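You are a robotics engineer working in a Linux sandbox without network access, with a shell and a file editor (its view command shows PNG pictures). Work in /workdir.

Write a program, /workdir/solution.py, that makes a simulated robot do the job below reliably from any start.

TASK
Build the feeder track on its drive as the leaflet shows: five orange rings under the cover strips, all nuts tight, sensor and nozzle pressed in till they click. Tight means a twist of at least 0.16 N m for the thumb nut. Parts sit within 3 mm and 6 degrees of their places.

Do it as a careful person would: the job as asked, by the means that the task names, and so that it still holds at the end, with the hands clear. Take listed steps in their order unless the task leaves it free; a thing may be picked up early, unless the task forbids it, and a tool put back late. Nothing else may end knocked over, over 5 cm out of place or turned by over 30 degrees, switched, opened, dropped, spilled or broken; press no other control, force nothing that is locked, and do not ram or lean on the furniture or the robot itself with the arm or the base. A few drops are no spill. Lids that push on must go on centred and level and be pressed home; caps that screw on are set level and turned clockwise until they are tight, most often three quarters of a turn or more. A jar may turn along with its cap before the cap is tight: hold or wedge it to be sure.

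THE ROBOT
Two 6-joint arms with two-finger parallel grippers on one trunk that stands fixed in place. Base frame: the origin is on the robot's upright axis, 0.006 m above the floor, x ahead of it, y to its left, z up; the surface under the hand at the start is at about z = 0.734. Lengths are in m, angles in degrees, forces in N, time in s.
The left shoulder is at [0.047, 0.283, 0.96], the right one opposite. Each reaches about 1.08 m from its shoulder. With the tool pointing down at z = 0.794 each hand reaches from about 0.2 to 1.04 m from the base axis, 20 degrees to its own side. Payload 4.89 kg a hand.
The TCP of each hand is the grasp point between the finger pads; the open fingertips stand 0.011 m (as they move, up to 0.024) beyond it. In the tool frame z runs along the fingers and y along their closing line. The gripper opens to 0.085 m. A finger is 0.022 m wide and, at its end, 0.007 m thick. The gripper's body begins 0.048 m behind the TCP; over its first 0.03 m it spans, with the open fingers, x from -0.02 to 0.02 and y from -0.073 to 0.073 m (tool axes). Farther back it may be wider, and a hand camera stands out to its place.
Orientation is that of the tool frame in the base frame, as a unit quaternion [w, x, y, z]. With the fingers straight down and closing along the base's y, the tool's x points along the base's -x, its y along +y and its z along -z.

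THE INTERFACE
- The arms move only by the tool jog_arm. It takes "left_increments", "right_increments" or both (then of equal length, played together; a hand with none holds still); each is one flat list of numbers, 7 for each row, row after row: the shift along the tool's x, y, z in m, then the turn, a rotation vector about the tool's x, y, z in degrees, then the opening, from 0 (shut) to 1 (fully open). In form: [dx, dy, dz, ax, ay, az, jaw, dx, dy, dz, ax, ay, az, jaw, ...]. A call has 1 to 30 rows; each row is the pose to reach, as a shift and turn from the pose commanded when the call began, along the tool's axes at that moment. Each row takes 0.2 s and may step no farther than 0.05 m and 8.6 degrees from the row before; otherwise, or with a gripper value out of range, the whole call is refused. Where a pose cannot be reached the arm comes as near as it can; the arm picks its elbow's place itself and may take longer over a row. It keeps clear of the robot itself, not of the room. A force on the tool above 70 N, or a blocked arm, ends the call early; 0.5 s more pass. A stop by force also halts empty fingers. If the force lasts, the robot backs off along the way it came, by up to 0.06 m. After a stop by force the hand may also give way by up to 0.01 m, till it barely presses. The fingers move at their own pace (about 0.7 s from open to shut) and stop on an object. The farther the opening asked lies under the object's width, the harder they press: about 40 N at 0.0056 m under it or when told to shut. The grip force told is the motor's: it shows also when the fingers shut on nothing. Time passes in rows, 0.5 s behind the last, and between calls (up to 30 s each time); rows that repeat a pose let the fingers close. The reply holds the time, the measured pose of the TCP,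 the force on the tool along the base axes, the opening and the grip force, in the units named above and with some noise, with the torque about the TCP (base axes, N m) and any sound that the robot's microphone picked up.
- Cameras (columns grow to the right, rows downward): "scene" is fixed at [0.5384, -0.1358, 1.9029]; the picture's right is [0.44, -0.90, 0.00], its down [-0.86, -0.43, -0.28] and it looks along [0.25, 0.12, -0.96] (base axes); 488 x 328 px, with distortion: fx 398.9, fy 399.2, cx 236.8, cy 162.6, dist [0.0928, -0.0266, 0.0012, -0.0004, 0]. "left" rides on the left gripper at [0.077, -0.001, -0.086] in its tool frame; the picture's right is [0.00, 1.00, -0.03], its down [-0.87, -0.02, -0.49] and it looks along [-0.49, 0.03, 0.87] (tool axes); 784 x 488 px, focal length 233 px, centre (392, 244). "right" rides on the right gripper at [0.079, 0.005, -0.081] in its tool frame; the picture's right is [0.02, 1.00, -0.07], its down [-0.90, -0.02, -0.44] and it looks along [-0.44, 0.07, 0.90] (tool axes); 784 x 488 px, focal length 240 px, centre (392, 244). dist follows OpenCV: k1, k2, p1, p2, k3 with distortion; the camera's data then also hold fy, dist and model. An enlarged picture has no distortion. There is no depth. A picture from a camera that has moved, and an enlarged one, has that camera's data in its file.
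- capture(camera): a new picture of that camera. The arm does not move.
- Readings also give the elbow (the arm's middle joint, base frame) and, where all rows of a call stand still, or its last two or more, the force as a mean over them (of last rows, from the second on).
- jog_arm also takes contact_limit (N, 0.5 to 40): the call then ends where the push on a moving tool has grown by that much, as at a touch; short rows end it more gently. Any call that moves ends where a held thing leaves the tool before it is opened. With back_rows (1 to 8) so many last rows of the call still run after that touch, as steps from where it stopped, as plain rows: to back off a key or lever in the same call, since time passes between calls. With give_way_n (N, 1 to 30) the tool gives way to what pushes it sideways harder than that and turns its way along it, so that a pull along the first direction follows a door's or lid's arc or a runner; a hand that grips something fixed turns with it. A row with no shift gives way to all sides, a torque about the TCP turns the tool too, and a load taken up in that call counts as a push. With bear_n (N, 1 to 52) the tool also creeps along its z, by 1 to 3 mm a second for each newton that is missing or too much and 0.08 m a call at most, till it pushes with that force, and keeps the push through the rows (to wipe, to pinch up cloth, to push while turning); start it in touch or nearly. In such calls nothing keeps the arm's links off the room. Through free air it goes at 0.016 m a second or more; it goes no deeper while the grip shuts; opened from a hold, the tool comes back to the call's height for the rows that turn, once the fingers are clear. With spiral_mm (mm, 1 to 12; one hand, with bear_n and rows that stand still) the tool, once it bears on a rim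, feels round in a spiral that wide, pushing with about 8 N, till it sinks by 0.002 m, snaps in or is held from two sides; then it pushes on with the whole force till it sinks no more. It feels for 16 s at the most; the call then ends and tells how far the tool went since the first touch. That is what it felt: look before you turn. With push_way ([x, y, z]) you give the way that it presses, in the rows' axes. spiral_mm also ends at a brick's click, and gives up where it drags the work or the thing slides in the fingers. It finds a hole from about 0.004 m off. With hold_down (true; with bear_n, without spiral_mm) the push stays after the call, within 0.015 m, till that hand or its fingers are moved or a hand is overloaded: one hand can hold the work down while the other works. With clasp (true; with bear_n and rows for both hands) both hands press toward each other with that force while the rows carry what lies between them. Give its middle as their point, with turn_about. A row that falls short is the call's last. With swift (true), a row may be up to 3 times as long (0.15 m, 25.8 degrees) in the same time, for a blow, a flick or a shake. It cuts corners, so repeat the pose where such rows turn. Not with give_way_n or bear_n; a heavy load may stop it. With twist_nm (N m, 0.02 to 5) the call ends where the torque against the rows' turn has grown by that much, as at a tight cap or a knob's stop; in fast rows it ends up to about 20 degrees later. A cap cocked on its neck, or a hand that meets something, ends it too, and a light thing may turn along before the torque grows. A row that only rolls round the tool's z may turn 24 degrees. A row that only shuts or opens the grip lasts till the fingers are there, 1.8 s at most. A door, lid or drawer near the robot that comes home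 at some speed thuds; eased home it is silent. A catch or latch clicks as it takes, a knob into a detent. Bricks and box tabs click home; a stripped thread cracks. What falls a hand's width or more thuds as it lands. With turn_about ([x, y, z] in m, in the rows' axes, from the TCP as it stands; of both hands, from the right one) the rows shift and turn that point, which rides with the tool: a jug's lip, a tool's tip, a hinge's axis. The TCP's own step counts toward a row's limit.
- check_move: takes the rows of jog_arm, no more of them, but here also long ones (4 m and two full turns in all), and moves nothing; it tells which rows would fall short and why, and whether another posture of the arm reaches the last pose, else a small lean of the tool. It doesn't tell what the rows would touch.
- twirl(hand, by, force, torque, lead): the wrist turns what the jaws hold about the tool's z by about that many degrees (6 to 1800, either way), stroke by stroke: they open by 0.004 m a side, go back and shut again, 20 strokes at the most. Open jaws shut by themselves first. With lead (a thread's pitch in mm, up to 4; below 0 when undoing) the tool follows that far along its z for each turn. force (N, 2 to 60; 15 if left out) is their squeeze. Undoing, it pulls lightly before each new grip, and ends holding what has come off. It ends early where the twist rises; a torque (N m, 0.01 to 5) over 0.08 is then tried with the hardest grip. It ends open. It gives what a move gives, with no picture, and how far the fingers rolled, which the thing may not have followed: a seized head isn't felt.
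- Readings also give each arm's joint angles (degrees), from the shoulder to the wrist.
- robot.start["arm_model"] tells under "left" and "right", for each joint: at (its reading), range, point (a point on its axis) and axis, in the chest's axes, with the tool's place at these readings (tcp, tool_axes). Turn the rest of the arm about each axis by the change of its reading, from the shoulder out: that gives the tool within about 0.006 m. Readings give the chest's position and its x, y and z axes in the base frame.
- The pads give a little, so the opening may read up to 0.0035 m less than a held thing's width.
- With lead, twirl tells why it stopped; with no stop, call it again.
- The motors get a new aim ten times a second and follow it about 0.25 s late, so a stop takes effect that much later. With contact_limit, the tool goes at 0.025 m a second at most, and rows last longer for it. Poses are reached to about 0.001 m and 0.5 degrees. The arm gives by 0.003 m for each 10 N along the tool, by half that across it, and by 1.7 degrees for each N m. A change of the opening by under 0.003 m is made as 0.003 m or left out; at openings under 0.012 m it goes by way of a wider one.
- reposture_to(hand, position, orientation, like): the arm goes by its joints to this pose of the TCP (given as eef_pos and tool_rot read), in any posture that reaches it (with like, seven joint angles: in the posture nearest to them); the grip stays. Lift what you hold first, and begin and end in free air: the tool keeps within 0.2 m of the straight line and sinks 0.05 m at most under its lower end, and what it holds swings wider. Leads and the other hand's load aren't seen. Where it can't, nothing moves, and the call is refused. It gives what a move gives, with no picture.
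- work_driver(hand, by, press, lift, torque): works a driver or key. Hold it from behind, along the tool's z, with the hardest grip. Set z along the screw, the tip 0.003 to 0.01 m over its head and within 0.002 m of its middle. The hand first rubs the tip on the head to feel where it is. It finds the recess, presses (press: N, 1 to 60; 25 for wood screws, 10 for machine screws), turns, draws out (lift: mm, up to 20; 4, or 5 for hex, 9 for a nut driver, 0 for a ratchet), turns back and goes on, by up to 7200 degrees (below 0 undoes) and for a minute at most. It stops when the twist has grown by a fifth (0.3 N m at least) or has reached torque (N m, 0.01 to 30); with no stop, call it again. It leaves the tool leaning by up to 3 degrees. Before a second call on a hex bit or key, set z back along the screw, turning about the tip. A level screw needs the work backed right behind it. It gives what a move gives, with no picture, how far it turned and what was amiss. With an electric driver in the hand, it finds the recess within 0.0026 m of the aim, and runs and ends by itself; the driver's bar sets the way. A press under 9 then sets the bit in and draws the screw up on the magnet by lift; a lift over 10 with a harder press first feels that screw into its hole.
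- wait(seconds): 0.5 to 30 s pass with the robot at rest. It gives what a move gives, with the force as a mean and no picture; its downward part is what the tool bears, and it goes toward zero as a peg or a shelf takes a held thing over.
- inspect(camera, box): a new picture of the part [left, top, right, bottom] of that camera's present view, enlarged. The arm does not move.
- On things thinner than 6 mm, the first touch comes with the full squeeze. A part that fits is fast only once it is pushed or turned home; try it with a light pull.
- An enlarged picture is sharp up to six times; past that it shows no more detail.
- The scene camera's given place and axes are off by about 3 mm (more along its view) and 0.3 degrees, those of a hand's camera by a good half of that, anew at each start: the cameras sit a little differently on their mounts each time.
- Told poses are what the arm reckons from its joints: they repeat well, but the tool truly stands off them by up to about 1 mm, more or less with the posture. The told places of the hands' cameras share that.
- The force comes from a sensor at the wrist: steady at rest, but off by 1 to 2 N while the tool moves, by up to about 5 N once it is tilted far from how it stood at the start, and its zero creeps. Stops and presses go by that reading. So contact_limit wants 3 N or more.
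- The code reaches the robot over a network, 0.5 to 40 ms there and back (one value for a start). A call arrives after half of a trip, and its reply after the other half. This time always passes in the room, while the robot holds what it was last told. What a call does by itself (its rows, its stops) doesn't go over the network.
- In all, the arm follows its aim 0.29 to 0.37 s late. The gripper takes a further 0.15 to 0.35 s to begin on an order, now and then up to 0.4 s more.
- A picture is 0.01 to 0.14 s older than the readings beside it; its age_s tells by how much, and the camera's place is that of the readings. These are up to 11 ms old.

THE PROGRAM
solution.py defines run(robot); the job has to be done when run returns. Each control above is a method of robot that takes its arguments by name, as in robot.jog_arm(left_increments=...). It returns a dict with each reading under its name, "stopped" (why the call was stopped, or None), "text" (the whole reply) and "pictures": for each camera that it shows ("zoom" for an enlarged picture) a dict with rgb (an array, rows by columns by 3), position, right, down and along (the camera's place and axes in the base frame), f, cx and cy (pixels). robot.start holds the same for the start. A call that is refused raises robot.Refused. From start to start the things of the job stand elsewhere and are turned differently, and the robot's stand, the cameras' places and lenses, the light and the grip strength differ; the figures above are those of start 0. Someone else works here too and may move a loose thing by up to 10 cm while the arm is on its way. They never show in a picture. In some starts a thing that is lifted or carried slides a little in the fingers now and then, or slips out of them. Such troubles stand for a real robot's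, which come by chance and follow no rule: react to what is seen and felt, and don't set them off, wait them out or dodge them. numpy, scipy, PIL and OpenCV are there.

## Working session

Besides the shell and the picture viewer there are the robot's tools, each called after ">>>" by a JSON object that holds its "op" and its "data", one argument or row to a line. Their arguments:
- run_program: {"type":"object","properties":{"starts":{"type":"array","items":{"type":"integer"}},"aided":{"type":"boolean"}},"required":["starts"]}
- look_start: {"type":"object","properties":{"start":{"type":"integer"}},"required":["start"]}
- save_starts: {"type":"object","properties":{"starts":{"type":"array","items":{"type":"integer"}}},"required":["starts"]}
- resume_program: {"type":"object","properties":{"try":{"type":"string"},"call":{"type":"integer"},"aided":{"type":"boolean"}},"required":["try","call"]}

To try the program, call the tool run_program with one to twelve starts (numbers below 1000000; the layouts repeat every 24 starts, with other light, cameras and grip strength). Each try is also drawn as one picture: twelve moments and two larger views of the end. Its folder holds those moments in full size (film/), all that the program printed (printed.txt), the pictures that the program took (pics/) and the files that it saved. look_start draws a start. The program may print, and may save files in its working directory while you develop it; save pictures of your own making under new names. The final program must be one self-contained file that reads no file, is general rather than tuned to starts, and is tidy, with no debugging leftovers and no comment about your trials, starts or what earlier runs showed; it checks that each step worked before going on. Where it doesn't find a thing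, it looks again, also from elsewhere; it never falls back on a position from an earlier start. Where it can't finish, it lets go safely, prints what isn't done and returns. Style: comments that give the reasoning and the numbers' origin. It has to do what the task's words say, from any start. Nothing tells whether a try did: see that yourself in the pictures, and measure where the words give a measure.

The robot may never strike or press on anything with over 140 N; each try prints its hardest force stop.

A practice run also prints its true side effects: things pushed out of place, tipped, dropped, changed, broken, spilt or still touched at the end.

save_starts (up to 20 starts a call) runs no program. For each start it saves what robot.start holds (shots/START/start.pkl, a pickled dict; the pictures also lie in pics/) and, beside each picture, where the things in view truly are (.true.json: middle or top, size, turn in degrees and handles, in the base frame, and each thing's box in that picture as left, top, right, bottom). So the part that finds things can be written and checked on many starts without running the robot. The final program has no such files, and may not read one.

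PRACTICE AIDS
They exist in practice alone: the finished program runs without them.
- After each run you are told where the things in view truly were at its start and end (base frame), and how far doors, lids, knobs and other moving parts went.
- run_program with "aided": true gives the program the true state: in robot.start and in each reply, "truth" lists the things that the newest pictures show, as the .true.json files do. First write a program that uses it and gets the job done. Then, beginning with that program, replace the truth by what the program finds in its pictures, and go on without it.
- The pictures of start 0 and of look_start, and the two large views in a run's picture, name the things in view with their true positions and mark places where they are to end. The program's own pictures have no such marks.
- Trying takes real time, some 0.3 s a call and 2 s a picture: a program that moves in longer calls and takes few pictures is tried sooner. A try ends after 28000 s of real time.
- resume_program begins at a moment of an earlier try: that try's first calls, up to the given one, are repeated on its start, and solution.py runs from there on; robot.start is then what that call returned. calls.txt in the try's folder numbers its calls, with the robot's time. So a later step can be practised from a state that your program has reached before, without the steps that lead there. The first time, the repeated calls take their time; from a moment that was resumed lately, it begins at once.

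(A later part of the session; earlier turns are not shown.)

```bash
cd /workdir && cat src/80_handler.py
```

```text
# ----------------------------------------------------------------------------------------------
# Handling parts: looking at them closely, taking them, setting them down
# ----------------------------------------------------------------------------------------------

CLOSE_REACHES = (2, 1.5, 1, 0.7, 0.5, 0.4)
# In a close picture most of a part's edges show; at its empty place hardly any do.
CERTAIN, PRESENT = 0.7, 0.5
AS_GRIPPED = (0.5, 0.3, 0.5, 1, 1, 1)     # how well a grip tells a part's pose, in mm and degrees


def levelled(thing):
    """The pose, or that of a way to lie on level ground if it is within 1.3 mm of it across the thing."""
    up = thing.T[2, :3]
    for lie in KINDS[thing.kind].lies:
        ideals = np.array([T[2, :3] for T in twins(thing.kind, turn(*lie))])
        ideal = ideals[(ideals @ up).argmax()]
        if not KINDS[thing.kind].period:
            ideal = np.r_[unit(up[:2]) * np.linalg.norm(ideal[:2]), ideal[2]]
        if np.ptp(thing.shape.corners @ (ideal - up)) < 1.3 * MM:
            return about(thing.middle, swing(thing.T[:3, :3] @ ideal, Z)) @ thing.T
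    return thing.T


class Handler(Scene):
    def neighbours(self, thing):
        """The other things that are near enough to hide some of this one."""
        return [other for other in self.things() if other is not thing and "rack" not in other.kind
                and np.linalg.norm(other.middle - thing.middle) < (other.shape.size[0] + thing.shape.size[0]) / 2 + 0.06]

    def examine(self, part):
        """Measures a part from two sides; gives the views. One that has gone is looked for."""
        hand, views, others = self.hand_for(part.middle), [], self.neighbours(part)
        outward = hand.outward(part.middle)
        aside = unit(np.cross(Z, part.T[:3, 0] if part.shape.is_long else outward))
        for side in (-1, 1):
            self.look(hand, part.middle, 0.2 if part.shape.is_long else 0.16, 0.5 * side * aside + 0.25 * outward - Z)
            views.append(hand.view(part.corners, 0.018))
        foot = [*apply(part.T, part.shape.centroid)[:2], part.corners[:, 2].min()]
        headings = round(heading(part.T[:3, 0])) + np.arange(0, 360, 180 if part.shape.is_long else 15)
        knocked = np.add.outer(headings, range(-15, 16, 3) if part.shape.is_long else 0).ravel()
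        matches = []
        for guesses, offsets, tilt in (([part, *ways_to_lie(part.kind, self.scale, foot, headings)], grid(5, 5, 9), 2),
                                       (ways_to_lie(part.kind, self.scale, foot, knocked), grid(18, 18, 12), 2),
                                       (ways_to_lean(part, self.table), grid(6, 6, 9), 10)):
            score, found = recognise(guesses, views, offsets, others, 0.5, tilt)
            matches.append((score if found.corners[:, 2].min() > self.table - 4 * MM else 0, found))
            if matches[-1][0] > CERTAIN:
                break
        score, found = max(matches, key=lambda match: match[0])
        log("examine", part.kind, [m[0] for m in matches], np.round((found.middle - part.middle) / MM, 1), "tilt", round(angle(found.T[:3, 2], Z), 1), dev_err(found))  #DEV
        dev_pic("exam", views, [(found.shape, found.T)], part)  #DEV
        was_fresh, part.is_fresh = part.is_fresh, False
        if score < (PRESENT if was_fresh else (PRESENT + CERTAIN) / 2):
            self.loose.remove(part)
            self.phantoms += [part] * was_fresh
            self.look_for(part.kind, part.middle)
            raise Trouble("the part was not where it had been")
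        part.T = levelled(found)
        sunk = -Relief(self.table, [thing for thing in self.loose if "rack" in thing.kind], 0).headroom(part.corners)
        part.T = raised(part.T, max(self.table - part.corners[:, 2].min(), sunk if sunk < 2.5 * MM else 0, 0))
        return views

    def take(self, part, plan, views):
        hand, in_part, others = plan.hand, inverse(part.T) @ plan.take, self.neighbours(part)
        failures, self.failures = self.failures, self.failures + [plan.take] * (1 + part.troubles)     # until it holds
        hand.jaw = open_for(plan.hold.width)
        self.travel(hand, hand.within_reach(backed(plan.take, 0.032)))
        views = [view for view in views if view.hand is hand] + [hand.view(part.corners, 0.012)]
        part.T = fit(part.shape, part.T, views, CLOSE_REACHES, (2, 2, 0.8, 0.01, 0.01, 3), blockers=others)
        score = edge_score(part.shape, part.T, views[-1:], 0.5, others)
        log("hover", score, dev_err(part))  #DEV
        dev_pic("hover", views[-1:], [(part.shape, part.T)], part)  #DEV
        if score < 0.8 * PRESENT:
            raise Trouble("the part has been moved")
        take = part.T @ in_part
        hand.home_in(hand.within_reach(backed(take, 0.022)))
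        short = hand.approach(take)
        if short < plan.hold.spare:
            if short > 1.2 * MM:    # the tips stand on something, and they swing forward as they shut
                hand.move(raised(hand.pose, fingertip(plan.hold.width) - fingertip(hand.opening) + 0.5 * MM))
            hand.grip(0)
        log("gripped", short, hand.opening, plan.hold.width, hand.force, mmd(inverse(take) @ hand.pose))  #DEV
        if short >= plan.hold.spare or abs(hand.opening - plan.hold.width) > 2 * MM:
            raise Trouble("the fingers did not get hold of the part")
        self.failures = failures
        # The pads centre the part between them; along their faces it stays where it was.
        hand.load = part.at(shift(apply(inverse(hand.pose), take[:3, 3]) * [1, 0, 1]) @ inverse(plan.hold.tool))
        hand.origin = hand.carried.T
        self.loose.remove(part)
        lay = min(twins(part.kind, inverse(hand.pose) @ part.T), key=lambda T: apart(T, hand.load.T)[1])
        hand.move(hand.within_reach(raised(hand.aim, 0.02)), stride=0.01)
        if part.shape.is_long and apart(lay, hand.load.T)[1] > 3:   # friction may keep it from turning square
            views = [hand.view(hand.carried.corners, 0.01).from_tool()]
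            fits = [fit(part.shape, between(hand.load.T, lay, share), views, CLOSE_REACHES, AS_GRIPPED)
                    for share in (0, 0.5, 1)]
            log("nudge", apart(lay, hand.load.T)[1], [edge_score(part.shape, T, views, 0.5) for T in fits], [dev_err(part.at(hand.pose @ T)) for T in fits], angle(hand.carried.T[:3, 2], Z))  #DEV
            hand.load.T = max(fits, key=lambda T: edge_score(part.shape, T, views, 0.5))

    def measure_load(self, hand, refine=False):
        """Finds how the part sits in the fingers; tells whether it has slid or turned in them."""
        load, pads = hand.load, Z * (fingertip(hand.opening) - 6 * MM)
        views = [hand.view(hand.carried.corners, 0.01).from_tool()]
        down = unit(-hand.pose[2, :3] * [1, 0, 1])
        frame = np.c_[np.cross(Y, down), Y, down]
        # One picture tells depth poorly, so each freer reading has to suit it clearly better:
        # as gripped, slid downward, or slid and turned anyhow.
        matches = []
        for handicap, sigmas, slides in (
                (0, AS_GRIPPED, [(0, 0, 0)]),
                (0.02, (0.5, 0.3, 4, 1, 1, 1), [(0, z, 0) for z in (0, 3, 6, 9, 12, -3)]),
                (0.06, (3, 0.3, 4, 3, 6, 3), itertools.product((0, -4, 4), (0, 4, 8), (0, -4, 4, -10, 10, -20, 20)))):
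            for x, z, degrees in slides:
                guess = shift(frame @ [x * MM, 0, z * MM]) @ about(pads, turn(Y, degrees)) @ load.T
                T = fit(load.shape, guess, views, CLOSE_REACHES, sigmas, frame)
                matches.append((edge_score(load.shape, T, views, 0.5) - handicap, load.at(T)))
        score, found = max(matches, key=lambda match: match[0])
        log("load" if found is matches[0][1] else "load SLID", score, matches[0][0], np.round(frame.T @ (found.middle - load.middle) * 1000, 2), np.round(rotation_vector(found.T @ inverse(load.T)), 1), dev_err(found.at(hand.pose @ found.T)))  #DEV
        dev_pic("load", views, [(found.shape, found.T)], load)  #DEV
        if score < 0.9 * PRESENT:
            raise Trouble("the part sits askew in the fingers")
        has_slid = found is not matches[0][1]
        if has_slid or refine:
            hand.load = found
        return has_slid

    def put_down(self, hand, goal):
        """Sets the load on the table in this pose, unless something has come to lie there."""
        tool = goal @ inverse(hand.load.T)
        self.travel(hand, hand.within_reach(raised(tool, 0.035)))
        hand.take_bearings()
        short = hand.approach(tool)
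        log("put down", short, mmd(goal))  #DEV
        if short > 8 * MM and not any(apart(T, tool)[0] < 0.02 for T in self.failures):
            self.failures += [tool] * 3
            raise Trouble("something lies where the part was to be set down")
        self.loose.append(hand.let_go())

    def set_aside(self, hand):
        """Sets the load down where that is easiest, however it sits in the fingers."""
        room, part = Room(self), hand.carried
        stops = np.array([T for stop in [hand.origin] + self.stopovers(part)[0] for T in twins(part.kind, stop)])
        for height in (0, 3 * MM, 7 * MM, 15 * MM):     # the tips may stand out beyond the part
            tools = raised(stops, height) @ inverse(hand.load.T)
            costs = room.costs(hand, tools[None], np.array([hand.opening]))[0]
            for n in np.argsort(costs)[:np.isfinite(costs).sum()]:
                if room.grips(hand, tools[n], hand.opening):
                    return self.put_down(hand, raised(stops[n], height))
        return self.put_down(hand, hand.origin)

    def shove_poses(self, part, hand, by):
        """The tool poses between which the shut fingers push a part by so much, or None."""
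        room, crowded, way = Room(self, part), Room(self), unit(by)
        skin, centre = apply(part.T, part.shape.skin), apply(part.T, part.shape.centroid)
        if any(room.fine.headroom(skin + share * by) < -4 * MM for share in np.linspace(0.15, 1, 18)):
            return None
        behind = centre + (((skin - centre) @ way).min() - 4 * MM) * way
        for lean, yaw in itertools.product(range(0, 51, 10), range(0, 360, 90)):
            R = attitude(leaning(hand.outward(centre), lean), heading(way) + yaw)
            tips = apply(R, hand_skin(0)[0])
            tips = tips[tips[:, 2] < tips[:, 2].min() + max(np.ptp(skin[:, 2]) - 2 * MM, MM)]
            front = tips[tips @ way > (tips @ way).max() - 2 * MM].mean(0)
            start = shift(*(behind - front)[:2], 0) @ R
            tips = apply(start, hand_skin(0)[0])
            low = max(skin[:, 2].min() - tips[:, 2].min(), *(-room.fine.headroom(tips + d) for d in (0, by / 2, by)))
            path = [shift(share * (by + 4 * MM * way)) @ raised(start, low + 1.5 * MM) for share in np.linspace(0, 1, 8)]
            if (tips[:, 2].min() + low < centre[2] and crowded.fits(hand, path[0], 0)
                    and all(room.fits(hand, T, 0) for T in path) and hand.reaches(raised(path[0], 0.03))):
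                return path[0], path[-1]
        return None

    def shoves(self, part, plan_from):
        """Shoves (cost, hand, shift, tool poses, parts in the way) after which there is a plan."""
        is_round, hand = not KINDS[part.kind].period, self.hand_near(part.middle)
        stands_round = is_round and abs(part.T[2, 2]) > 0.95
        axis = part.T[:3, 2 if is_round and not stands_round else abs(part.T[2, :3]).argmin()]
        ways = [turn(Z, heading(axis) + degrees)[:3, 0] for degrees in range(0, 360, 45 if stands_round else 90)]
        for distance, way in itertools.product((0.02, 0.05, 0.09), ways):
            by, scene = distance * way, copy.copy(self)
            lane = Relief(self.table, [part.at(shift(share * by) @ part.T) for share in np.linspace(0.2, 1, 9)], 0.013)
            in_way = [other for other in self.loose if other.kind in PINCHES and other is not part
                      and lane.under(apply(other.T, other.shape.skin)).max() > self.table + MM]
            scene.loose = [thing for thing in self.loose if thing not in in_way]
            poses = apply(inverse(self.table_edge), part.middle + by)[1] > 0.03 and scene.shove_poses(part, hand, by)
            plan = poses and plan_from(scene, shift(by) @ part.T)
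            if plan:
                lengthwise = part.shape.is_long * abs(by @ axis)     # which may tip it off its rack
                yield plan.cost + 10 * len(in_way) + 50 * distance + 500 * lengthwise, hand, by, poses, in_way

    def shove(self, part, plan_from):
        """Pushes a part that no grip gets at to where one does, or first takes another out of its way."""
        for _, hand, by, (start, end), in_way in sorted(self.shoves(part, plan_from), key=lambda shove: shove[0]):
            log("shove", part.kind, by, angle(start[:3, 2], -Z), [t.kind for t in in_way])  #DEV
            lane = [part.at(shift(share * by) @ part.T) for share in np.linspace(0, 1.2, 9)]
            if in_way and not all(Planner(self, other, other.T).aside(lane) for other in in_way):
                continue
            for other in in_way:
                views = self.examine(other)
                plan = Planner(self, other, other.T).aside(lane)
                if not plan:
                    raise Trouble("another part is in the way")
                self.take(other, plan, views)
                self.measure_load(plan.hand)
                self.put_down(plan.hand, plan.goal)
            if in_way:
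                return
            hand.jaw = 0
            self.travel(hand, hand.within_reach(raised(start, np.ptp(part.corners[:, 2]) + 0.02)))
            hand.take_bearings()
            if hand.approach(start) > 3 * MM:
                raise Trouble("the fingers do not get behind the part")
            short = hand.approach(raised(end, hand.pose[2, 3] - start[2, 3]), limit=8)
            part.T = shift(by - short * unit(by)) @ part.T
            hand.move(hand.within_reach(shift(-3 * MM * unit(by)) @ hand.aim))
            hand.let_go()
            return
        raise Trouble("no hand can get at the part")

    def empty_hands(self):
        for hand in [hand for hand in self.hands if hand in self.busy]:
            for _ in range(3):
                try:
                    self.set_aside(hand) if hand.load else hand.let_go()
                    break
                except (Trouble, self.robot.Refused) as trouble:
                    print("While letting go:", trouble)

    def recover(self):
        """After trouble: both hands empty and clear, and a dropped part found again."""
        self.empty_hands()
        for hand in self.hands:
            dropped, hand.dropped = hand.dropped, None
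            if dropped:
                self.look_for(dropped.kind, dropped.middle)
```

```bash
cd /workdir && cat src/25_parts.py src/40_arm.py
```

```text
# ----------------------------------------------------------------------------------------------
# The kit. Sizes are in mm, measured in close pictures from several sides; the whole kit comes
# some percent larger or smaller, which the drive and the bed tell.
# ----------------------------------------------------------------------------------------------

STUDS = [(x, y) for y in (23.1, -23.1) for x in (50, -50)]
SOCKET_X = 94           # the bed's square sockets; STOP is at +x, AIR at -x
STUD_HEIGHT, DRIVE_HEIGHT = 30.5, 78

# For each kind: how many there are; its colour and the share of its outline that has it at least;
# how well a true match scores; after how many degrees round z it looks the same (0: round); and
# the ways it can lie, as turns away from upright.
Kind = collections.namedtuple("Kind", "count colour share likeness period lies")
UPRIGHT, ON_SIDE, UPSIDE_DOWN = (X, 0), (X, 90), (X, 180)
KINDS = {
    "bed": Kind(1, "grey", 0.8, 0.9, 180, [UPRIGHT]),
    "rail": Kind(2, "green", 0.7, 0.9, 180, [UPRIGHT, ON_SIDE]),
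    "holder": Kind(1, "grey", 0.7, 0.85, 180, [UPRIGHT, ON_SIDE]),
    "strip": Kind(2, "grey", 0.8, 0.85, 360, [UPRIGHT, (X, 133), (X, -90)]),
    "big rack": Kind(1, "wood", 0.45, 0.6, 180, [UPRIGHT]),
    "ring rack": Kind(1, "wood", 0.45, 0.7, 180, [UPRIGHT]),
    "stop": Kind(1, "red", 0.6, 0.85, 180, [UPRIGHT, ON_SIDE, (Y, 90), (X, 39), UPSIDE_DOWN]),
    "air": Kind(1, "blue", 0.6, 0.85, 180, [UPRIGHT, ON_SIDE, (Y, 90), (X, 39), UPSIDE_DOWN]),
    "ring": Kind(5, "orange", 0.25, 0.93, 0, [UPRIGHT, UPSIDE_DOWN]),
    "nut": Kind(4, "brass", 0.45, 0.93, 0, [UPRIGHT, ON_SIDE, (X, 51), UPSIDE_DOWN]),
    "nozzle": Kind(1, "brass", 0.3, 0.74, 0, [UPRIGHT, (X, 93), UPSIDE_DOWN]),
    "sensor": Kind(1, "dark", 0.35, 0.76, 0, [UPRIGHT, (X, 94), UPSIDE_DOWN]),
}


@functools.lru_cache(None)
def kit_shape(kind, scale):
    """A thing's shape. Parts stand on z = 0 as built in; the drive has its top there."""
    k = scale * MM

    def slab(*sizes):
        return box(*np.multiply(sizes, k))

    def rod(*sizes):
        return disc(*np.multiply(sizes, k))

    def block(bore):
        return [slab(19.8, 31.7, 8, 30), slab(11.8, 11.8, 0.3, 8)], [rod(bore, 15, 30)]

    def rack(length, width, batten, aside, short):      # its height is the same at any size
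        board, top = 6 / scale, 13.7 / scale
        return [slab(length, width, 0, board)] + [slab(length - short, batten, board, top, 0, y)
                                                  for y in (-aside, aside)], []

    return Shape(*{
        "drive": lambda: ([slab(167.5, 53.9, -11, 0), slab(223.2, 91.2, -DRIVE_HEIGHT, -70.5)]
                          + [rod(5, 0, STUD_HEIGHT, x, y) for x, y in STUDS], []),
        "drive body": lambda: ([slab(180, 52, -70, -11)]
                               + [rod(9, -70.5, -65, x, y) for x in (-103, 103) for y in (-37, 37)], []),
        "bed": lambda: ([slab(229.5, 59, 0, 8)],
                        [rod(5.8, 0, 8, x, y) for x, y in STUDS]
                        + [slab(12.6, 12.6, 0, 8, x) for x in (-SOCKET_X, SOCKET_X)]),
        "rail": lambda: ([slab(215.5, 12.8, 0, 9)], [rod(5.8, 0, 9, x) for x in (-50, 50)]),
        "strip": lambda: ([slab(159.4, 16.8, 0, 3), slab(27.8, 2.8, 3, 17.8, 0, 7)],
                          [rod(5.8, 0, 3, x, 2) for x in (-50, 50)]),
        "stop": lambda: block(12.3),
        "air": lambda: block(8.3),
        "ring": lambda: ([rod(31.9, 0, 4.5), rod(29.5, 4.5, 6.9)], [rod(22.8, 0, 6.9)]),
        "nut": lambda: ([rod(21.6, 6, 16.6), rod(11.8, 0, 6)], [rod(5.5, 0, 16.6)]),
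        "sensor": lambda: ([rod(11.8, 0.3, 14), rod(17.8, 14, 19), rod(13.8, 19, 37.9),
                            rod(9, 37.9, 42.7)], []),
        "nozzle": lambda: ([rod(7.9, 0.4, 14), rod(17, 14, 22), rod(13.8, 22, 35.8),
                            rod(12, 35.8, 38.7)], []),
        "holder": lambda: ([slab(220, 48, 0, 18)], []),
        "big rack": lambda: rack(278, 191, 9.5, 28.8, 0),
        "ring rack": lambda: rack(254, 48, 5, 8, 12),
        # The leaflet leans back at 62 degrees from its foot at y = 0: steps that enclose it.
        "leaflet": lambda: ([slab(426, 300 - 20 * n, 0, 20 * n + 25, 0, 146) for n in range(14)], []),
    }[kind]())


# A step of the leaflet: the part, its place and turn on the drive, the height at which its foot
# meets what guides it, and the block that it goes into, if any.
Step = collections.namedtuple("Step", "name kind place yaw entry guide", defaults=[None])
STEPS = [
    Step("bed", "bed", (0, 0, 0), 0, STUD_HEIGHT),
    Step("rail 1", "rail", (0, 23.1, 8), 0, STUD_HEIGHT),
    Step("rail 2", "rail", (0, -23.1, 8), 0, STUD_HEIGHT),
    Step("stop block", "stop", (SOCKET_X, 0, 0), 0, 9),
    # The rings' places are 33 apart; half a millimetre more gives each some room to drop in.
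    *(Step(f"ring {n + 1}", "ring", (33.5 * (2 - n), 0, 8), 0, 17) for n in range(5)),
    Step("air block", "air", (-SOCKET_X, 0, 0), 0, 9),
    Step("cover strip 1", "strip", (0, 21.1, 17), 0, STUD_HEIGHT),
    Step("cover strip 2", "strip", (0, -21.1, 17), 180, STUD_HEIGHT),
    *(Step(f"thumb nut {n + 1}", "nut", (x, y, 20), 0, STUD_HEIGHT) for n, (x, y) in enumerate(STUDS)),
    Step("nozzle", "nozzle", (-SOCKET_X, 0, 16), 0, 30, "air"),
    Step("sensor", "sensor", (SOCKET_X, 0, 16), 0, 30, "stop"),
]


# ----------------------------------------------------------------------------------------------
# The arms
# ----------------------------------------------------------------------------------------------

# Link sizes, from robot.start["arm_model"] turned back to zero readings. The left arm is the
# mirror image of the right one.
ARM_BASE = np.array([0.06, -0.42, 0.96])
UPPER_ARM, FOREARM, WRIST_ASIDE, WRIST_AHEAD, HAND_LENGTH = 0.425, 0.392, 0.134, 0.100, 0.242
LONGEST_STRETCH = 0.812     # upper arm and forearm with 13 degrees left in the elbow
MIRROR = np.diag([1.0, -1, 1, 1])
POINTING_DOWN = pose(np.diag([-1.0, 1, -1]))
GIVE = 0.4 * MM             # how far arm and pads yield to a newton along the tool
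FINGER_GAP = 3.5 * MM       # between each open pad and a part


def open_for(width):
    return max(width + 2 * FINGER_GAP, 0.0125)     # narrower openings go by way of a wider one


class Posture:
    """The elbow-up posture of an arm for a tool pose, or for an array of them."""

    def __init__(self, side, T):
        self.flip = MIRROR if side == "left" else np.eye(4)
        x, y, z, place = np.moveaxis((self.flip @ T @ self.flip)[..., :3, :], -1, 0)
        self.wrist = place - HAND_LENGTH * z - ARM_BASE
        radius = np.maximum(np.linalg.norm(self.wrist[..., :2], axis=-1), WRIST_ASIDE + 0.01)
        base = np.arctan2(self.wrist[..., 1], self.wrist[..., 0]) - np.arcsin(WRIST_ASIDE / radius)
        self.ahead = np.stack([np.cos(base), np.sin(base), 0 * base], -1)
        aside = self.ahead[..., [1, 0, 2]] * [-1, 1, 1]
        self.bend = np.degrees(np.arccos(np.clip(dot(z, aside), -1, 1)))
        self.roll = self.flip[1, 1] * np.degrees(np.arctan2(dot(x, aside), dot(y, aside)))
        nod = np.arctan2(-dot(z, self.ahead), -z[..., 2])
        self.out = dot(self.wrist, self.ahead) - WRIST_AHEAD * np.cos(nod)
        self.up = self.wrist[..., 2] + WRIST_AHEAD * np.sin(nod)
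        self.stretch = np.hypot(self.out, self.up)
        self.outward = self.ahead @ self.flip[:3, :3]

    def feasible(self, spare=0.0):
        return ((0.3 < self.stretch) & (self.stretch < LONGEST_STRETCH - spare)
                & (abs(self.bend - 90) < 62) & (abs(self.roll) < 171))

    def joints(self):
        """The wrist's two ends, the forearm's end and the elbow."""
        opening = np.arccos(min((UPPER_ARM ** 2 + self.stretch ** 2 - FOREARM ** 2)
                                / (2 * UPPER_ARM * self.stretch), 1))
        lean = np.arctan2(self.out, self.up) - opening
        in_plane = [(dot(self.wrist, self.ahead), self.wrist[2]), (self.out, self.up),
                    (UPPER_ARM * np.sin(lean), UPPER_ARM * np.cos(lean))]
        return apply(self.flip, ARM_BASE + [self.wrist, *(a * self.ahead + b * Z for a, b in in_plane)])


def camera_pose(picture):
    u, _, vt = np.linalg.svd(np.transpose([picture[k] for k in ("right", "down", "along")]))
    return pose(u @ vt, picture["position"])


def attitude(direction, yaw):
    """The tool pointing down and turned by yaw, then swung to point along the direction."""
    return swing(-Z, direction) @ turn(Z, yaw) @ POINTING_DOWN


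def yaw_of(T):
    return heading((swing(T[:3, 2], -Z) @ T @ POINTING_DOWN)[:3, 0])


def leaning(way, degrees):
    """Straight down, leant toward a level direction."""
    return np.sin(np.radians(degrees)) * way - np.cos(np.radians(degrees)) * Z


@functools.lru_cache(None)
def hand_skin(opening_mm):
    """Points on the fingers and on the rest of the hand with its camera, in the tool's frame."""
    def skin(half, outline, spacing, x=0.0):
        ring = np.vstack([np.linspace(a, b, int(np.hypot(*np.subtract(a, b)) / spacing) + 1, False)
                          for a, b in zip(outline, outline[1:] + outline[:1])])
        return np.array([(x + dx, y, z) for y, z in ring
                         for dx in np.linspace(-half, half, int(2 * half / spacing) + 2)])

    pieces = gripper_pieces(opening_mm * MM)
    fingers = [skin(half, outline, 4 * MM) for half, outline in pieces if half < 0.012]
    rest = [skin(half, outline, 12 * MM) for half, outline in pieces if half >= 0.012]
    camera = [(-0.028, -0.068), (-0.028, -0.13), (0.028, -0.13), (0.028, -0.068)]
    return np.vstack(fingers), np.vstack(rest + [skin(0.034, camera, 12 * MM, 0.082)])


def arm_skin(side, T):
    """Points on the underside of the wrist and the forearm, whose housings are 60 mm in radius."""
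    joints = [apply(T, [0, 0, -0.19]), *Posture(side, T).joints()]
    spine = np.vstack([np.linspace(a, b, 6) for a, b in zip(joints, joints[1:])])
    ball = unit(np.array([(x, y, z) for x in (-1, 0, 1) for y in (-1, 0, 1) for z in (-1.5, -0.3)]))
    return (spine[:, None] + 0.06 * ball).reshape(-1, 3)


def paced(waypoints, stride):
    """Rows along a path, at most a stride and 8 degrees apart, with a soft start and end."""
    lengths = [max(d / stride, a / 8, 1e-6) for d, a in map(apart, waypoints, waypoints[1:])]
    marks = np.r_[0, np.cumsum(lengths)]
    count = np.arange(1, int(marks[-1]) + 4)
    speeds = np.minimum(np.minimum(count, count[::-1]) / 2.5, 1)
    places = np.interp(np.cumsum(speeds) / speeds.sum() * marks[-1], marks, np.arange(len(marks)))
    legs = np.minimum(places.astype(int), len(lengths) - 1)
    return [between(waypoints[k], waypoints[k + 1], at - k) for k, at in zip(legs, places)]


class Trouble(Exception):
    """A step did not work out."""


class Hand:
    """One arm with its gripper and camera. pose is what it reads, aim what it was last told."""

    def __init__(self, robot, side):
        self.robot, self.side = robot, side
        self.sounds = []
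        self.note(robot.start)
        self.aim, self.jaw = self.pose, FULL_OPENING
        self.lens = robot.start["pictures"][side]
        self.mount = self.told_mount = inverse(self.pose) @ camera_pose(self.lens)
        self.grey = None        # how this camera shows the table
        self.load = None        # the thing in the fingers, posed in the tool's frame
        self.origin = None      # where that thing lay
        self.dropped = None     # the thing that left the fingers, where it did

    def note(self, reply):
        w, x, y, z = reply[self.side + "_tool_rot"]
        self.pose = pose(Rotation.from_quat([x, y, z, w]).as_matrix(), reply[self.side + "_eef_pos"])
        self.opening = reply[self.side + "_grip_width"]
        self.force = np.array(reply[self.side + "_contact_force"])
        self.moment = np.array(reply[self.side + "_moment"])
        self.reply = reply
        if reply.get("heard"):
            self.sounds.append(str(reply["heard"]))
            log("HEARD", reply["heard"])  #DEV

    @property
    def carried(self):
        """The load in the base frame."""
        return self.load and self.load.at(self.pose @ self.load.T)

    def play(self, rows, **options):
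        """Runs poses as rows; tells whether they ran to their end."""
        for first in range(0, len(rows), 30):
            batch, held = rows[first:first + 30], self.opening
            numbers = [float(n) for step in inverse(self.aim) @ np.array(batch)
                       for n in (*step[:3, 3], *rotation_vector(step), self.jaw / FULL_OPENING)]
            self.note(self.robot.jog_arm(**{self.side + "_increments": numbers}, **options))
            # After a stop or a press, the robot counts on from about where it got to.
            self.aim = self.pose if self.reply["stopped"] or "bear_n" in options else batch[-1]
            if self.load and self.opening < 0.4 * held:
                self.dropped, self.load = self.carried, None
                log("DROP", self.reply["stopped"], self.dropped.middle)  #DEV
                raise Trouble("a part slipped out of the fingers")
            if self.reply["stopped"]:
                return False
        return True

    def move(self, *waypoints, stride=0.04, **options):
        rows = paced([self.aim, *waypoints], stride)
        return self.play(rows + rows[-1:], **options)

    def take_bearings(self):
        """In free air the reading tells what the robot counts from, but for half a least step."""
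        distance, degrees = apart(self.pose, self.aim)
        self.aim = between(self.aim, self.pose, 1 if distance > MM or degrees > 0.6 else 0.5)

    def home_in(self, T):
        """Reaches a pose as nearly as the arm can: it makes no step of less than a millimetre."""
        for _ in range(4):
            self.take_bearings()
            if self.approach(T, limit=6) > 2.5 * MM:
                raise Trouble("something is in the hand's way")
            distance, degrees = apart(self.pose, T)
            if distance < 0.7 * MM and degrees < 0.4:
                break

    def approach(self, T, limit=4):
        """Goes to a pose until it meets something for good; tells how far short of it."""
        for _ in range(4):
            before = self.pose
            if self.move(T, stride=0.004, contact_limit=limit) or apart(before, self.pose)[0] < MM:
                break
        return apart(self.pose, T)[0]

    def set_down(self, height):
        """Lowers the tool until it is borne, giving way to what guides it; tells how far above the height."""
        free = self.force
        for _ in range(8):
            before = self.pose[2, 3]
            self.move(raised(self.aim, min(height - before, 0) - 2.5 * MM), stride=0.003, contact_limit=6)
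            felt = self.force - free
            log("  down", (self.pose[2, 3] - height) / MM, felt, bool(self.reply["stopped"]))  #DEV
            if np.hypot(*felt[:2]) > 2:
                self.move(shift(GIVE * felt * [0.6, 0.6, 0.5]) @ self.aim)
            elif felt[2] > 3.5 or before - self.pose[2, 3] < 0.4 * MM or self.pose[2, 3] < height - 6 * MM:
                break
        return self.pose[2, 3] - height

    def bear_down(self, push, rows, **options):
        """Pushes straight down with so many newtons, however the tool leans."""
        self.play([self.aim] * rows, bear_n=push, push_way=[float(n) for n in -self.aim[2, :3]], **options)

    def grip(self, opening):
        self.jaw = float(np.clip(opening, 0, FULL_OPENING))
        self.play([self.aim] * 2)

    def let_go(self):
        """Opens a little and draws back; gives what it held."""
        part, self.load = self.carried, None
        if self.jaw < self.opening - MM:
            self.grip(open_for(self.opening))
        self.play([self.within_reach(backed(self.aim, mm * MM)) for mm in (5, 12, 22, 30, 34, 34)])
        return part

    def enlarge(self, points):
        """An enlarged picture that holds the points (tool frame) as far as the camera sees them."""
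        size = np.array(self.lens["rgb"].shape[1::-1])
        local = apply(inverse(self.told_mount), points)
        pixels = self.lens["f"] * local[:, :2] / np.maximum(local[:, 2:], 0.005)
        pixels = np.clip(pixels + [self.lens["cx"], self.lens["cy"]], 0, size)
        half = size * max((np.ptp(pixels, axis=0) / size).max(), 1 / 6) / 2     # sharp up to 6 times
        middle = np.clip((pixels.min(0) + pixels.max(0)) / 2, half, size - half)
        corners = [int(round(n)) for n in (*(middle - half), *(middle + half))]
        return self.robot.inspect(camera=self.side, box=corners)["pictures"]["zoom"]

    def finger_pictures(self):
        return [self.enlarge([(x, y * side, z) for x in (-0.017, 0.017) for y in (0.035, 0.057)
                              for z in (-0.032, 0.017)]) for side in (-1, 1)]

    def view(self, points, margin):
        """A picture of the points (base frame) with a margin round them."""
        around = margin * np.vstack([np.eye(3), -np.eye(3)])
        local = apply(inverse(self.pose), np.reshape(points, (-1, 1, 3)) + around).reshape(-1, 3)
        picture = self.enlarge(local)
        tool = camera_pose(picture) @ inverse(self.told_mount)
        return View(picture, tool @ self.mount, tool, self)

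    def reaches(self, T):
        return Posture(self.side, T).feasible()

    def outward(self, point):
        """The level direction in which the arm stretches toward a point."""
        return Posture(self.side, shift(point) @ POINTING_DOWN).outward

    def within_reach(self, T):
        """The pose, drawn toward the shoulder as far as need be."""
        for _ in range(3):
            posture = Posture(self.side, T)
            T = shift(-max(posture.stretch - LONGEST_STRETCH, 0) * posture.outward) @ T
        return T

    def skin(self, T):
        points = list(hand_skin(round(max(self.jaw, self.opening) / MM)))
        if self.load:
            points.append(apply(self.load.T, self.load.shape.skin))
        return np.vstack([apply(T, np.vstack(points)), arm_skin(self.side, T)])

    def sweep(self, A, B):
        """Poses from A to B, turning the way round that keeps the wrist inside its range."""
        rolled = Posture(self.side, B).roll - Posture(self.side, A).roll
        yaw = yaw_of(A)
        by = min(wrap(yaw_of(B) - yaw) + np.array([-360, 0, 360]), key=lambda by: abs(by + rolled))
        count = int(max(apart(A, B)[0] / 0.015, abs(by) / 7, angle(A[:3, 2], B[:3, 2]) / 4)) + 2
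        return [shift(A[:3, 3] + share * (B[:3, 3] - A[:3, 3]))
                @ attitude(unit(A[:3, 2] + share * (B[:3, 2] - A[:3, 2])), yaw + share * by)
                for share in np.linspace(0, 1, count)]
```

```bash
cd /workdir && cat src/60_scene.py
```

```text
# ----------------------------------------------------------------------------------------------
# The scene: what lies where, and moving and looking among it
# ----------------------------------------------------------------------------------------------

class Scene:
    def __init__(self, robot):
        self.robot = robot
        self.hands = [Hand(robot, "left"), Hand(robot, "right")]
        self.busy = set(self.hands)     # the hands that are not parked
        self.table = 0.75               # a safe guess, for the first moves only
        self.drive = self.leaflet = self.table_edge = None
        self.loose = []                 # parts, racks and holder, in the base frame
        self.built = []                 # parts on the drive, in the drive's frame
        self.cluttered = None           # a chart, and where on it the table is not bare
        self.failures = []              # tool poses at which something went wrong
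        self.phantoms = []              # finds that a closer look did not bear out

    @property
    def scale(self):
        return self.drive.scale

    def assembly(self):
        body = Thing("drive body", self.scale, self.drive.T)
        return [self.drive, body] + [part.at(self.drive.T @ part.T) for part in self.built]

    def things(self):
        return (self.assembly() if self.drive else []) + self.loose

    def relief(self, margin, without=None):
        things = [thing for thing in self.things() + [self.leaflet] if thing and thing is not without]
        return Relief(self.table, things, margin)

    # ------------------------------------------------------------------------------ moving

    def travel(self, hand, goal, stride=0.04):
        """Moves through free air, no higher than need be: a part that slips then falls less far."""
        for other in self.busy - {hand}:
            self.park(other)
        self.busy = {hand}
        self.fly(hand, goal, stride)

    def fly(self, hand, goal, stride=0.04):
        def hump(needs):
            needs = ndimage.maximum_filter1d(np.maximum(needs, 0), 3)
            return np.minimum(np.maximum.accumulate(needs), np.maximum.accumulate(needs[::-1])[::-1])

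        hand.take_bearings()
        # A part that nobody has seen yet, or that has been moved, may stand 30 mm high.
        relief, path = Relief(self.table + 0.02, self.things(), 0.015), hand.sweep(hand.aim, goal)
        for _ in range(2):
            if self.leaflet:
                backs = hump([0.012 - self.leaflet_gap(hand.skin(T)) for T in path])
                path = [shift(-back * self.leaflet.T[:3, 1]) @ T for back, T in zip(backs, path)]
            lifts = hump([0.018 - relief.headroom(hand.skin(T)) for T in path])
            path = [hand.within_reach(raised(T, lift)) for lift, T in zip(lifts, path)]
        # Straight up and straight down at the ends, as far as the arm's reach allows.
        up, down = ([hand.within_reach(raised(end, share * (top[2, 3] - end[2, 3]))) for share in (0.3, 0.7)]
                    for end, top in ((hand.aim, path[0]), (goal, path[-1])))
        if not hand.move(*up, *path, *down[::-1], goal, stride=stride) or apart(hand.pose, goal)[0] > 0.01:
            raise Trouble(f"the {hand.side} arm stopped on its way: {hand.reply['stopped']}")
        if apart(hand.pose, goal)[0] > 0.002: log("ARRIVAL", apart(hand.pose, goal))  #DEV

    def leaflet_gap(self, points):
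        x, y, z = apply(inverse(self.leaflet.T), points).T
        side, _, top = self.leaflet.shape.high + 0.02
        return np.where((abs(x) < side) & (z < top), z / np.tan(np.radians(62)) - y, 1).min()

    def park(self, hand):
        """Before its own shoulder a hand is out of the other's way and clear of the table."""
        self.fly(hand, shift(0.45, 0.5 if hand.side == "left" else -0.5, self.table + 0.3) @ POINTING_DOWN)
        self.busy.discard(hand)

    def hand_near(self, point):
        return self.hands[int(point[1] < 0)]

    def hand_for(self, point):
        """The hand that is at work, if the point is well within its sight, or else the nearer one."""
        for hand in self.busy:
            if Posture(hand.side, shift(point) @ POINTING_DOWN).stretch < LONGEST_STRETCH + 0.05:
                return hand
        return self.hand_near(point)

    # ------------------------------------------------------------------------------ looking

    def viewpoints(self, hand, point, distance, sight):
        """Tool poses from which the camera sees the point along about that line of sight, best first."""
        outward, yaw, options = hand.outward(point), yaw_of(hand.aim), []
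        for lean, turned in itertools.product(range(-10, 41, 10), range(-180, 180, 15)):
            R = attitude(leaning(outward, lean), yaw + turned)
            for slant, farther in itertools.product(range(-20, 46, 5), (1, 1.25, 1.6)):
                ray = unit(unit(sight) + np.tan(np.radians(slant)) * outward)
                x, y, z = ray @ R[:3, :3]
                ahead, aside = np.degrees(np.arctan2([-x, y], z))
                if -2 < ahead < 32 and abs(aside) < 35:     # where no finger is in the picture
                    cost = (abs(slant) + 30 * farther + 0.08 * abs(turned) + 0.2 * abs(lean)
                            + 0.2 * abs(ahead - 12) + 0.05 * abs(aside))
                    eye = point - farther * distance * ray
                    options.append((cost, pose(R[:3, :3], eye - R[:3, :3] @ hand.mount[:3, 3])))
        poses = np.array([T for _, T in sorted(options, key=lambda option: option[0])])
        return poses[Posture(hand.side, poses).feasible(0.002)]

    def look(self, hand, point, distance, sight=-Z):
        """Brings the camera to bear on a point; from another side, if the drive hides it."""
        relief, walls = self.relief(0.015), Relief(self.table, self.assembly() if self.drive else [], 0.004)
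        for degrees in (0, 50, -50, 100, -100, 180):
            for T in self.viewpoints(hand, point, distance, apply(turn(Z, degrees), sight)):
                ray = np.linspace(point, apply(T, hand.mount[:3, 3]), 30)
                in_sight = walls.headroom(ray) > 0 or walls.headroom(ray[:1]) <= 0
                if in_sight and relief.headroom(hand.skin(T)) > 0.018:
                    return self.travel(hand, T)
        raise Trouble(f"the {hand.side} camera cannot get a view of {np.round(point, 2)}")

    def overview(self, points):
        """Wide pictures from 0.35 m over the points, one arm's first."""
        views = []
        for point in sorted(points, key=lambda point: self.hand_near(point) not in self.busy):
            hand = self.hand_near(point)
            beyond = Posture(hand.side, shift(point) @ POINTING_DOWN).stretch - LONGEST_STRETCH
            point = np.asarray(point) - max(beyond - 0.17, 0) * hand.outward(point)
            self.look(hand, point, 0.35)
            if hand.grey is None:
                hand.mount = true_mount(hand.finger_pictures(), hand.told_mount)
            views.append(hand.view(point, 0.21))
            if hand.grey is None:
                hand.grey = np.median(views[-1].rgb[::4, ::4], axis=(0, 1))
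        return views

    def find_the_drive(self):
        views = []
        for x, ys in ((0.83, (0.26, 0.08)), (0.7, (0.15, 0.45)), (0.95, (0.45, 0.15))):
            views += self.overview([(x, side * y, self.table) for y in ys for side in (1, -1)])
            score, drive = find_drive(views)
            log("drive", round(score, 2), drive.scale, drive.T[:3, 3])  #DEV
            if score > 0.62:
                self.drive, self.table = drive, drive.corners[:, 2].min()
                return views
        raise Trouble("the drive is nowhere to be seen")

    def table_points(self, rows, columns):
        """Points on the table in the drive's axes, in a snaking order."""
        return [apply(self.drive.T, [x, y, self.table - self.drive.T[2, 3]])
                for n, y in enumerate(rows) for x in columns[::-1 if n % 2 else 1]]

    def survey(self):
        for hand in self.hands:
            self.park(hand)
        views = self.find_the_drive()
        views += self.overview(self.table_points((0.21, 0, -0.21), np.linspace(-0.44, 0.44, 5)))
        chart, yaw = Chart(views), heading(self.drive.T[:3, 0])
        edges = chart.edges(self.table)
        along, across, _ = np.moveaxis(apply(inverse(self.drive.T), chart.points(self.table)), -1, 0)

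        bare = (abs(along) < 0.45) & (abs(across) < 0.2) & (cv2.blur(abs(edges), (31, 31)) < 0.05)
        for hand in self.hands:
            pixels = [(view, view.project(chart.points(self.table)[bare][::7])) for view in views if view.hand is hand]
            hand.grey = np.median(np.vstack([view.rgb[tuple(np.int32(at[view.shows(at)]).T[::-1])]
                                             for view, at in pixels]), axis=0)

        turns = yaw + np.arange(-25, 25, 0.5)
        self.leaflet = find_leaflet(chart, self.table, (across > 0.1) & (abs(along) < 0.6), turns)
        in_front = (across < -0.12) & (abs(along) < 0.6)
        self.table_edge = chart.border(edges * in_front, np.full(edges.shape, 0.5, np.float32), 0.8, turns)
        points = chart.points(self.table)
        on_table = (abs(along) < 0.5) & (abs(across) < 0.33) & (apply(inverse(self.table_edge), points)[..., 1] > 0.02)
        self.cluttered = Chart([]), ~on_table | (cv2.blur(abs(chart.edges(self.table + 0.01)), (9, 9)) > 0.06)
        for kind in KINDS:
            self.loose += [thing for score, thing in self.search(kind, KINDS[kind].count, chart) if score > 0.7]
        dev_survey(self, chart)  #DEV

    def search(self, kind, count, chart):
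        """Matches of a kind on the table and its racks, apart from the things already known."""
        points = chart.points(self.table)
        x, y, _ = np.moveaxis(apply(inverse(self.leaflet.T), points), -1, 0)
        allowed = (y < 0.005) | (abs(x) > self.leaflet.shape.high[0] - 0.005)
        allowed &= apply(inverse(self.table_edge), points)[..., 1] > -0.06
        allowed &= abs(apply(inverse(self.drive.T), points)[..., 0]) < 0.64
        # Parts lie on the table, on a rack's board (6 mm) or on its battens (14 mm).
        floors = self.table + np.array([0] if kind in ("big rack", "ring rack", "holder") else [0.002, 0.012])
        return find_things(kind, count, self.scale, chart, floors, allowed, self.things(), self.phantoms)

    def search_track(self, kind, chart):
        """Matches of a kind that has fallen onto the drive or onto what is built there."""
        x, y, _ = np.moveaxis(apply(inverse(self.drive.T), chart.points(self.table)), -1, 0)
        allowed, top = (abs(x) < 0.13) & (abs(y) < 0.045), self.drive.T[2, 3]
        return [match for floors in ([0.003, 0.013], [0.022, 0.032]) for match in
                find_things(kind, 1, self.scale, chart, top + np.array(floors), allowed, self.things(), self.phantoms)]

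    def look_for(self, kind, point):
        """Finds a part that has been moved or dropped: round where it was last, then everywhere."""
        point = np.array([*point[:2], self.table])
        around = [point + apply(turn(Z, degrees), 0.09 * X) for degrees in (45, 135, 225, 315)]
        views, matches = [], []
        for points in (around, self.table_points((-0.25, -0.08, 0.12), np.linspace(-0.53, 0.53, 6))):
            views += self.overview(points)
            chart = Chart(views)
            matches += self.search(kind, 1, chart)
            if all(score < 0.92 for score, _ in matches):
                matches += self.search_track(kind, chart)
            dev_chart(self, chart, [thing for _, thing in matches])  #DEV
            if any(score > 0.75 for score, _ in matches):
                break
        # A part that leans on something matches only half as well; the closer look will tell.
        score, part = max(matches, key=lambda match: match[0], default=(0, None))
        if score > 0.4:
            log("look_for", kind, score, part.middle, "from", point, dev_err(part))  #DEV
            part.is_fresh = True
            self.loose.append(part)

    def stopovers(self, part, kept_free=()):
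        """Poses on bare table in which a part may be let go, and how far (mm) it topples down from each."""
        chart, cluttered = self.cluttered
        points = chart.points(self.table)
        others = [thing for thing in (*self.things(), self.leaflet, *kept_free) if thing is not part]
        taken = cluttered | (Relief(self.table, others, 0.01).under(points) > self.table + MM)
        free = ndimage.distance_transform_edt(~taken) * chart.cell
        ways = [(lie, height, 0) for lie in KINDS[part.kind].lies for height in ((0, 6) if part.kind == "bed" else (0,))]
        ways += [((X, tilt), fall, fall) for tilt in TOPPLES.get(part.kind, ()) for fall in (1, 5, 9, 18, 30)]
        lying = [(resting(part.kind, part.scale, turn(Z, yaw) @ turn(*lie), (0, 0, height * MM)), fall)
                 for lie, height, fall in ways for yaw in range(0, 360, 15)]
        # Roomy spots near the part and well within an arm's reach come first.
        merit = (np.minimum(free, part.shape.size[0] / 2 + 0.05) - 0.05 * np.linalg.norm(points - part.middle, axis=-1)
                 - 0.3 * np.maximum(np.linalg.norm(abs(points[..., :2]) - abs(ARM_BASE[:2]), axis=-1) - 0.82, 0))
        found, spots = [], 0
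        for _ in range(60):
            spot, count = points[np.unravel_index(merit.argmax(), merit.shape)], len(found)
            for thing, fall in lying:
                cells = (apply(thing.T, thing.shape.skin)[:, :2] + spot[:2] - chart.low) / chart.cell
                if ndimage.map_coordinates(free, cells.T[::-1], order=0).min() > 0.012:
                    found.append((shift(spot) @ thing.T, fall))
            spots += len(found) > count
            if spots == 5:
                break
            merit[np.linalg.norm(points - spot, axis=-1) < (0.12 if len(found) > count else 0.03)] = -1
        # Long parts may also go across the big rack's battens.
        relief = Relief(self.table, [thing for thing in others if thing.kind != "big rack"], 0.015)
        for rack in [t for t in self.loose if t.kind == "big rack" and part.shape.is_long]:
            for x, yaw in itertools.product(np.arange(-0.09, 0.1, 0.015), (75, 90, 105, 255, 270, 285)):
                T = rack.T @ shift(x, 0, rack.shape.high[2]) @ turn(Z, yaw)
                if relief.under(apply(T, part.shape.skin)).max() < self.table + MM:
                    found.append((T, 0))
        return [T for T, _ in found], np.array([fall for _, fall in found])
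```

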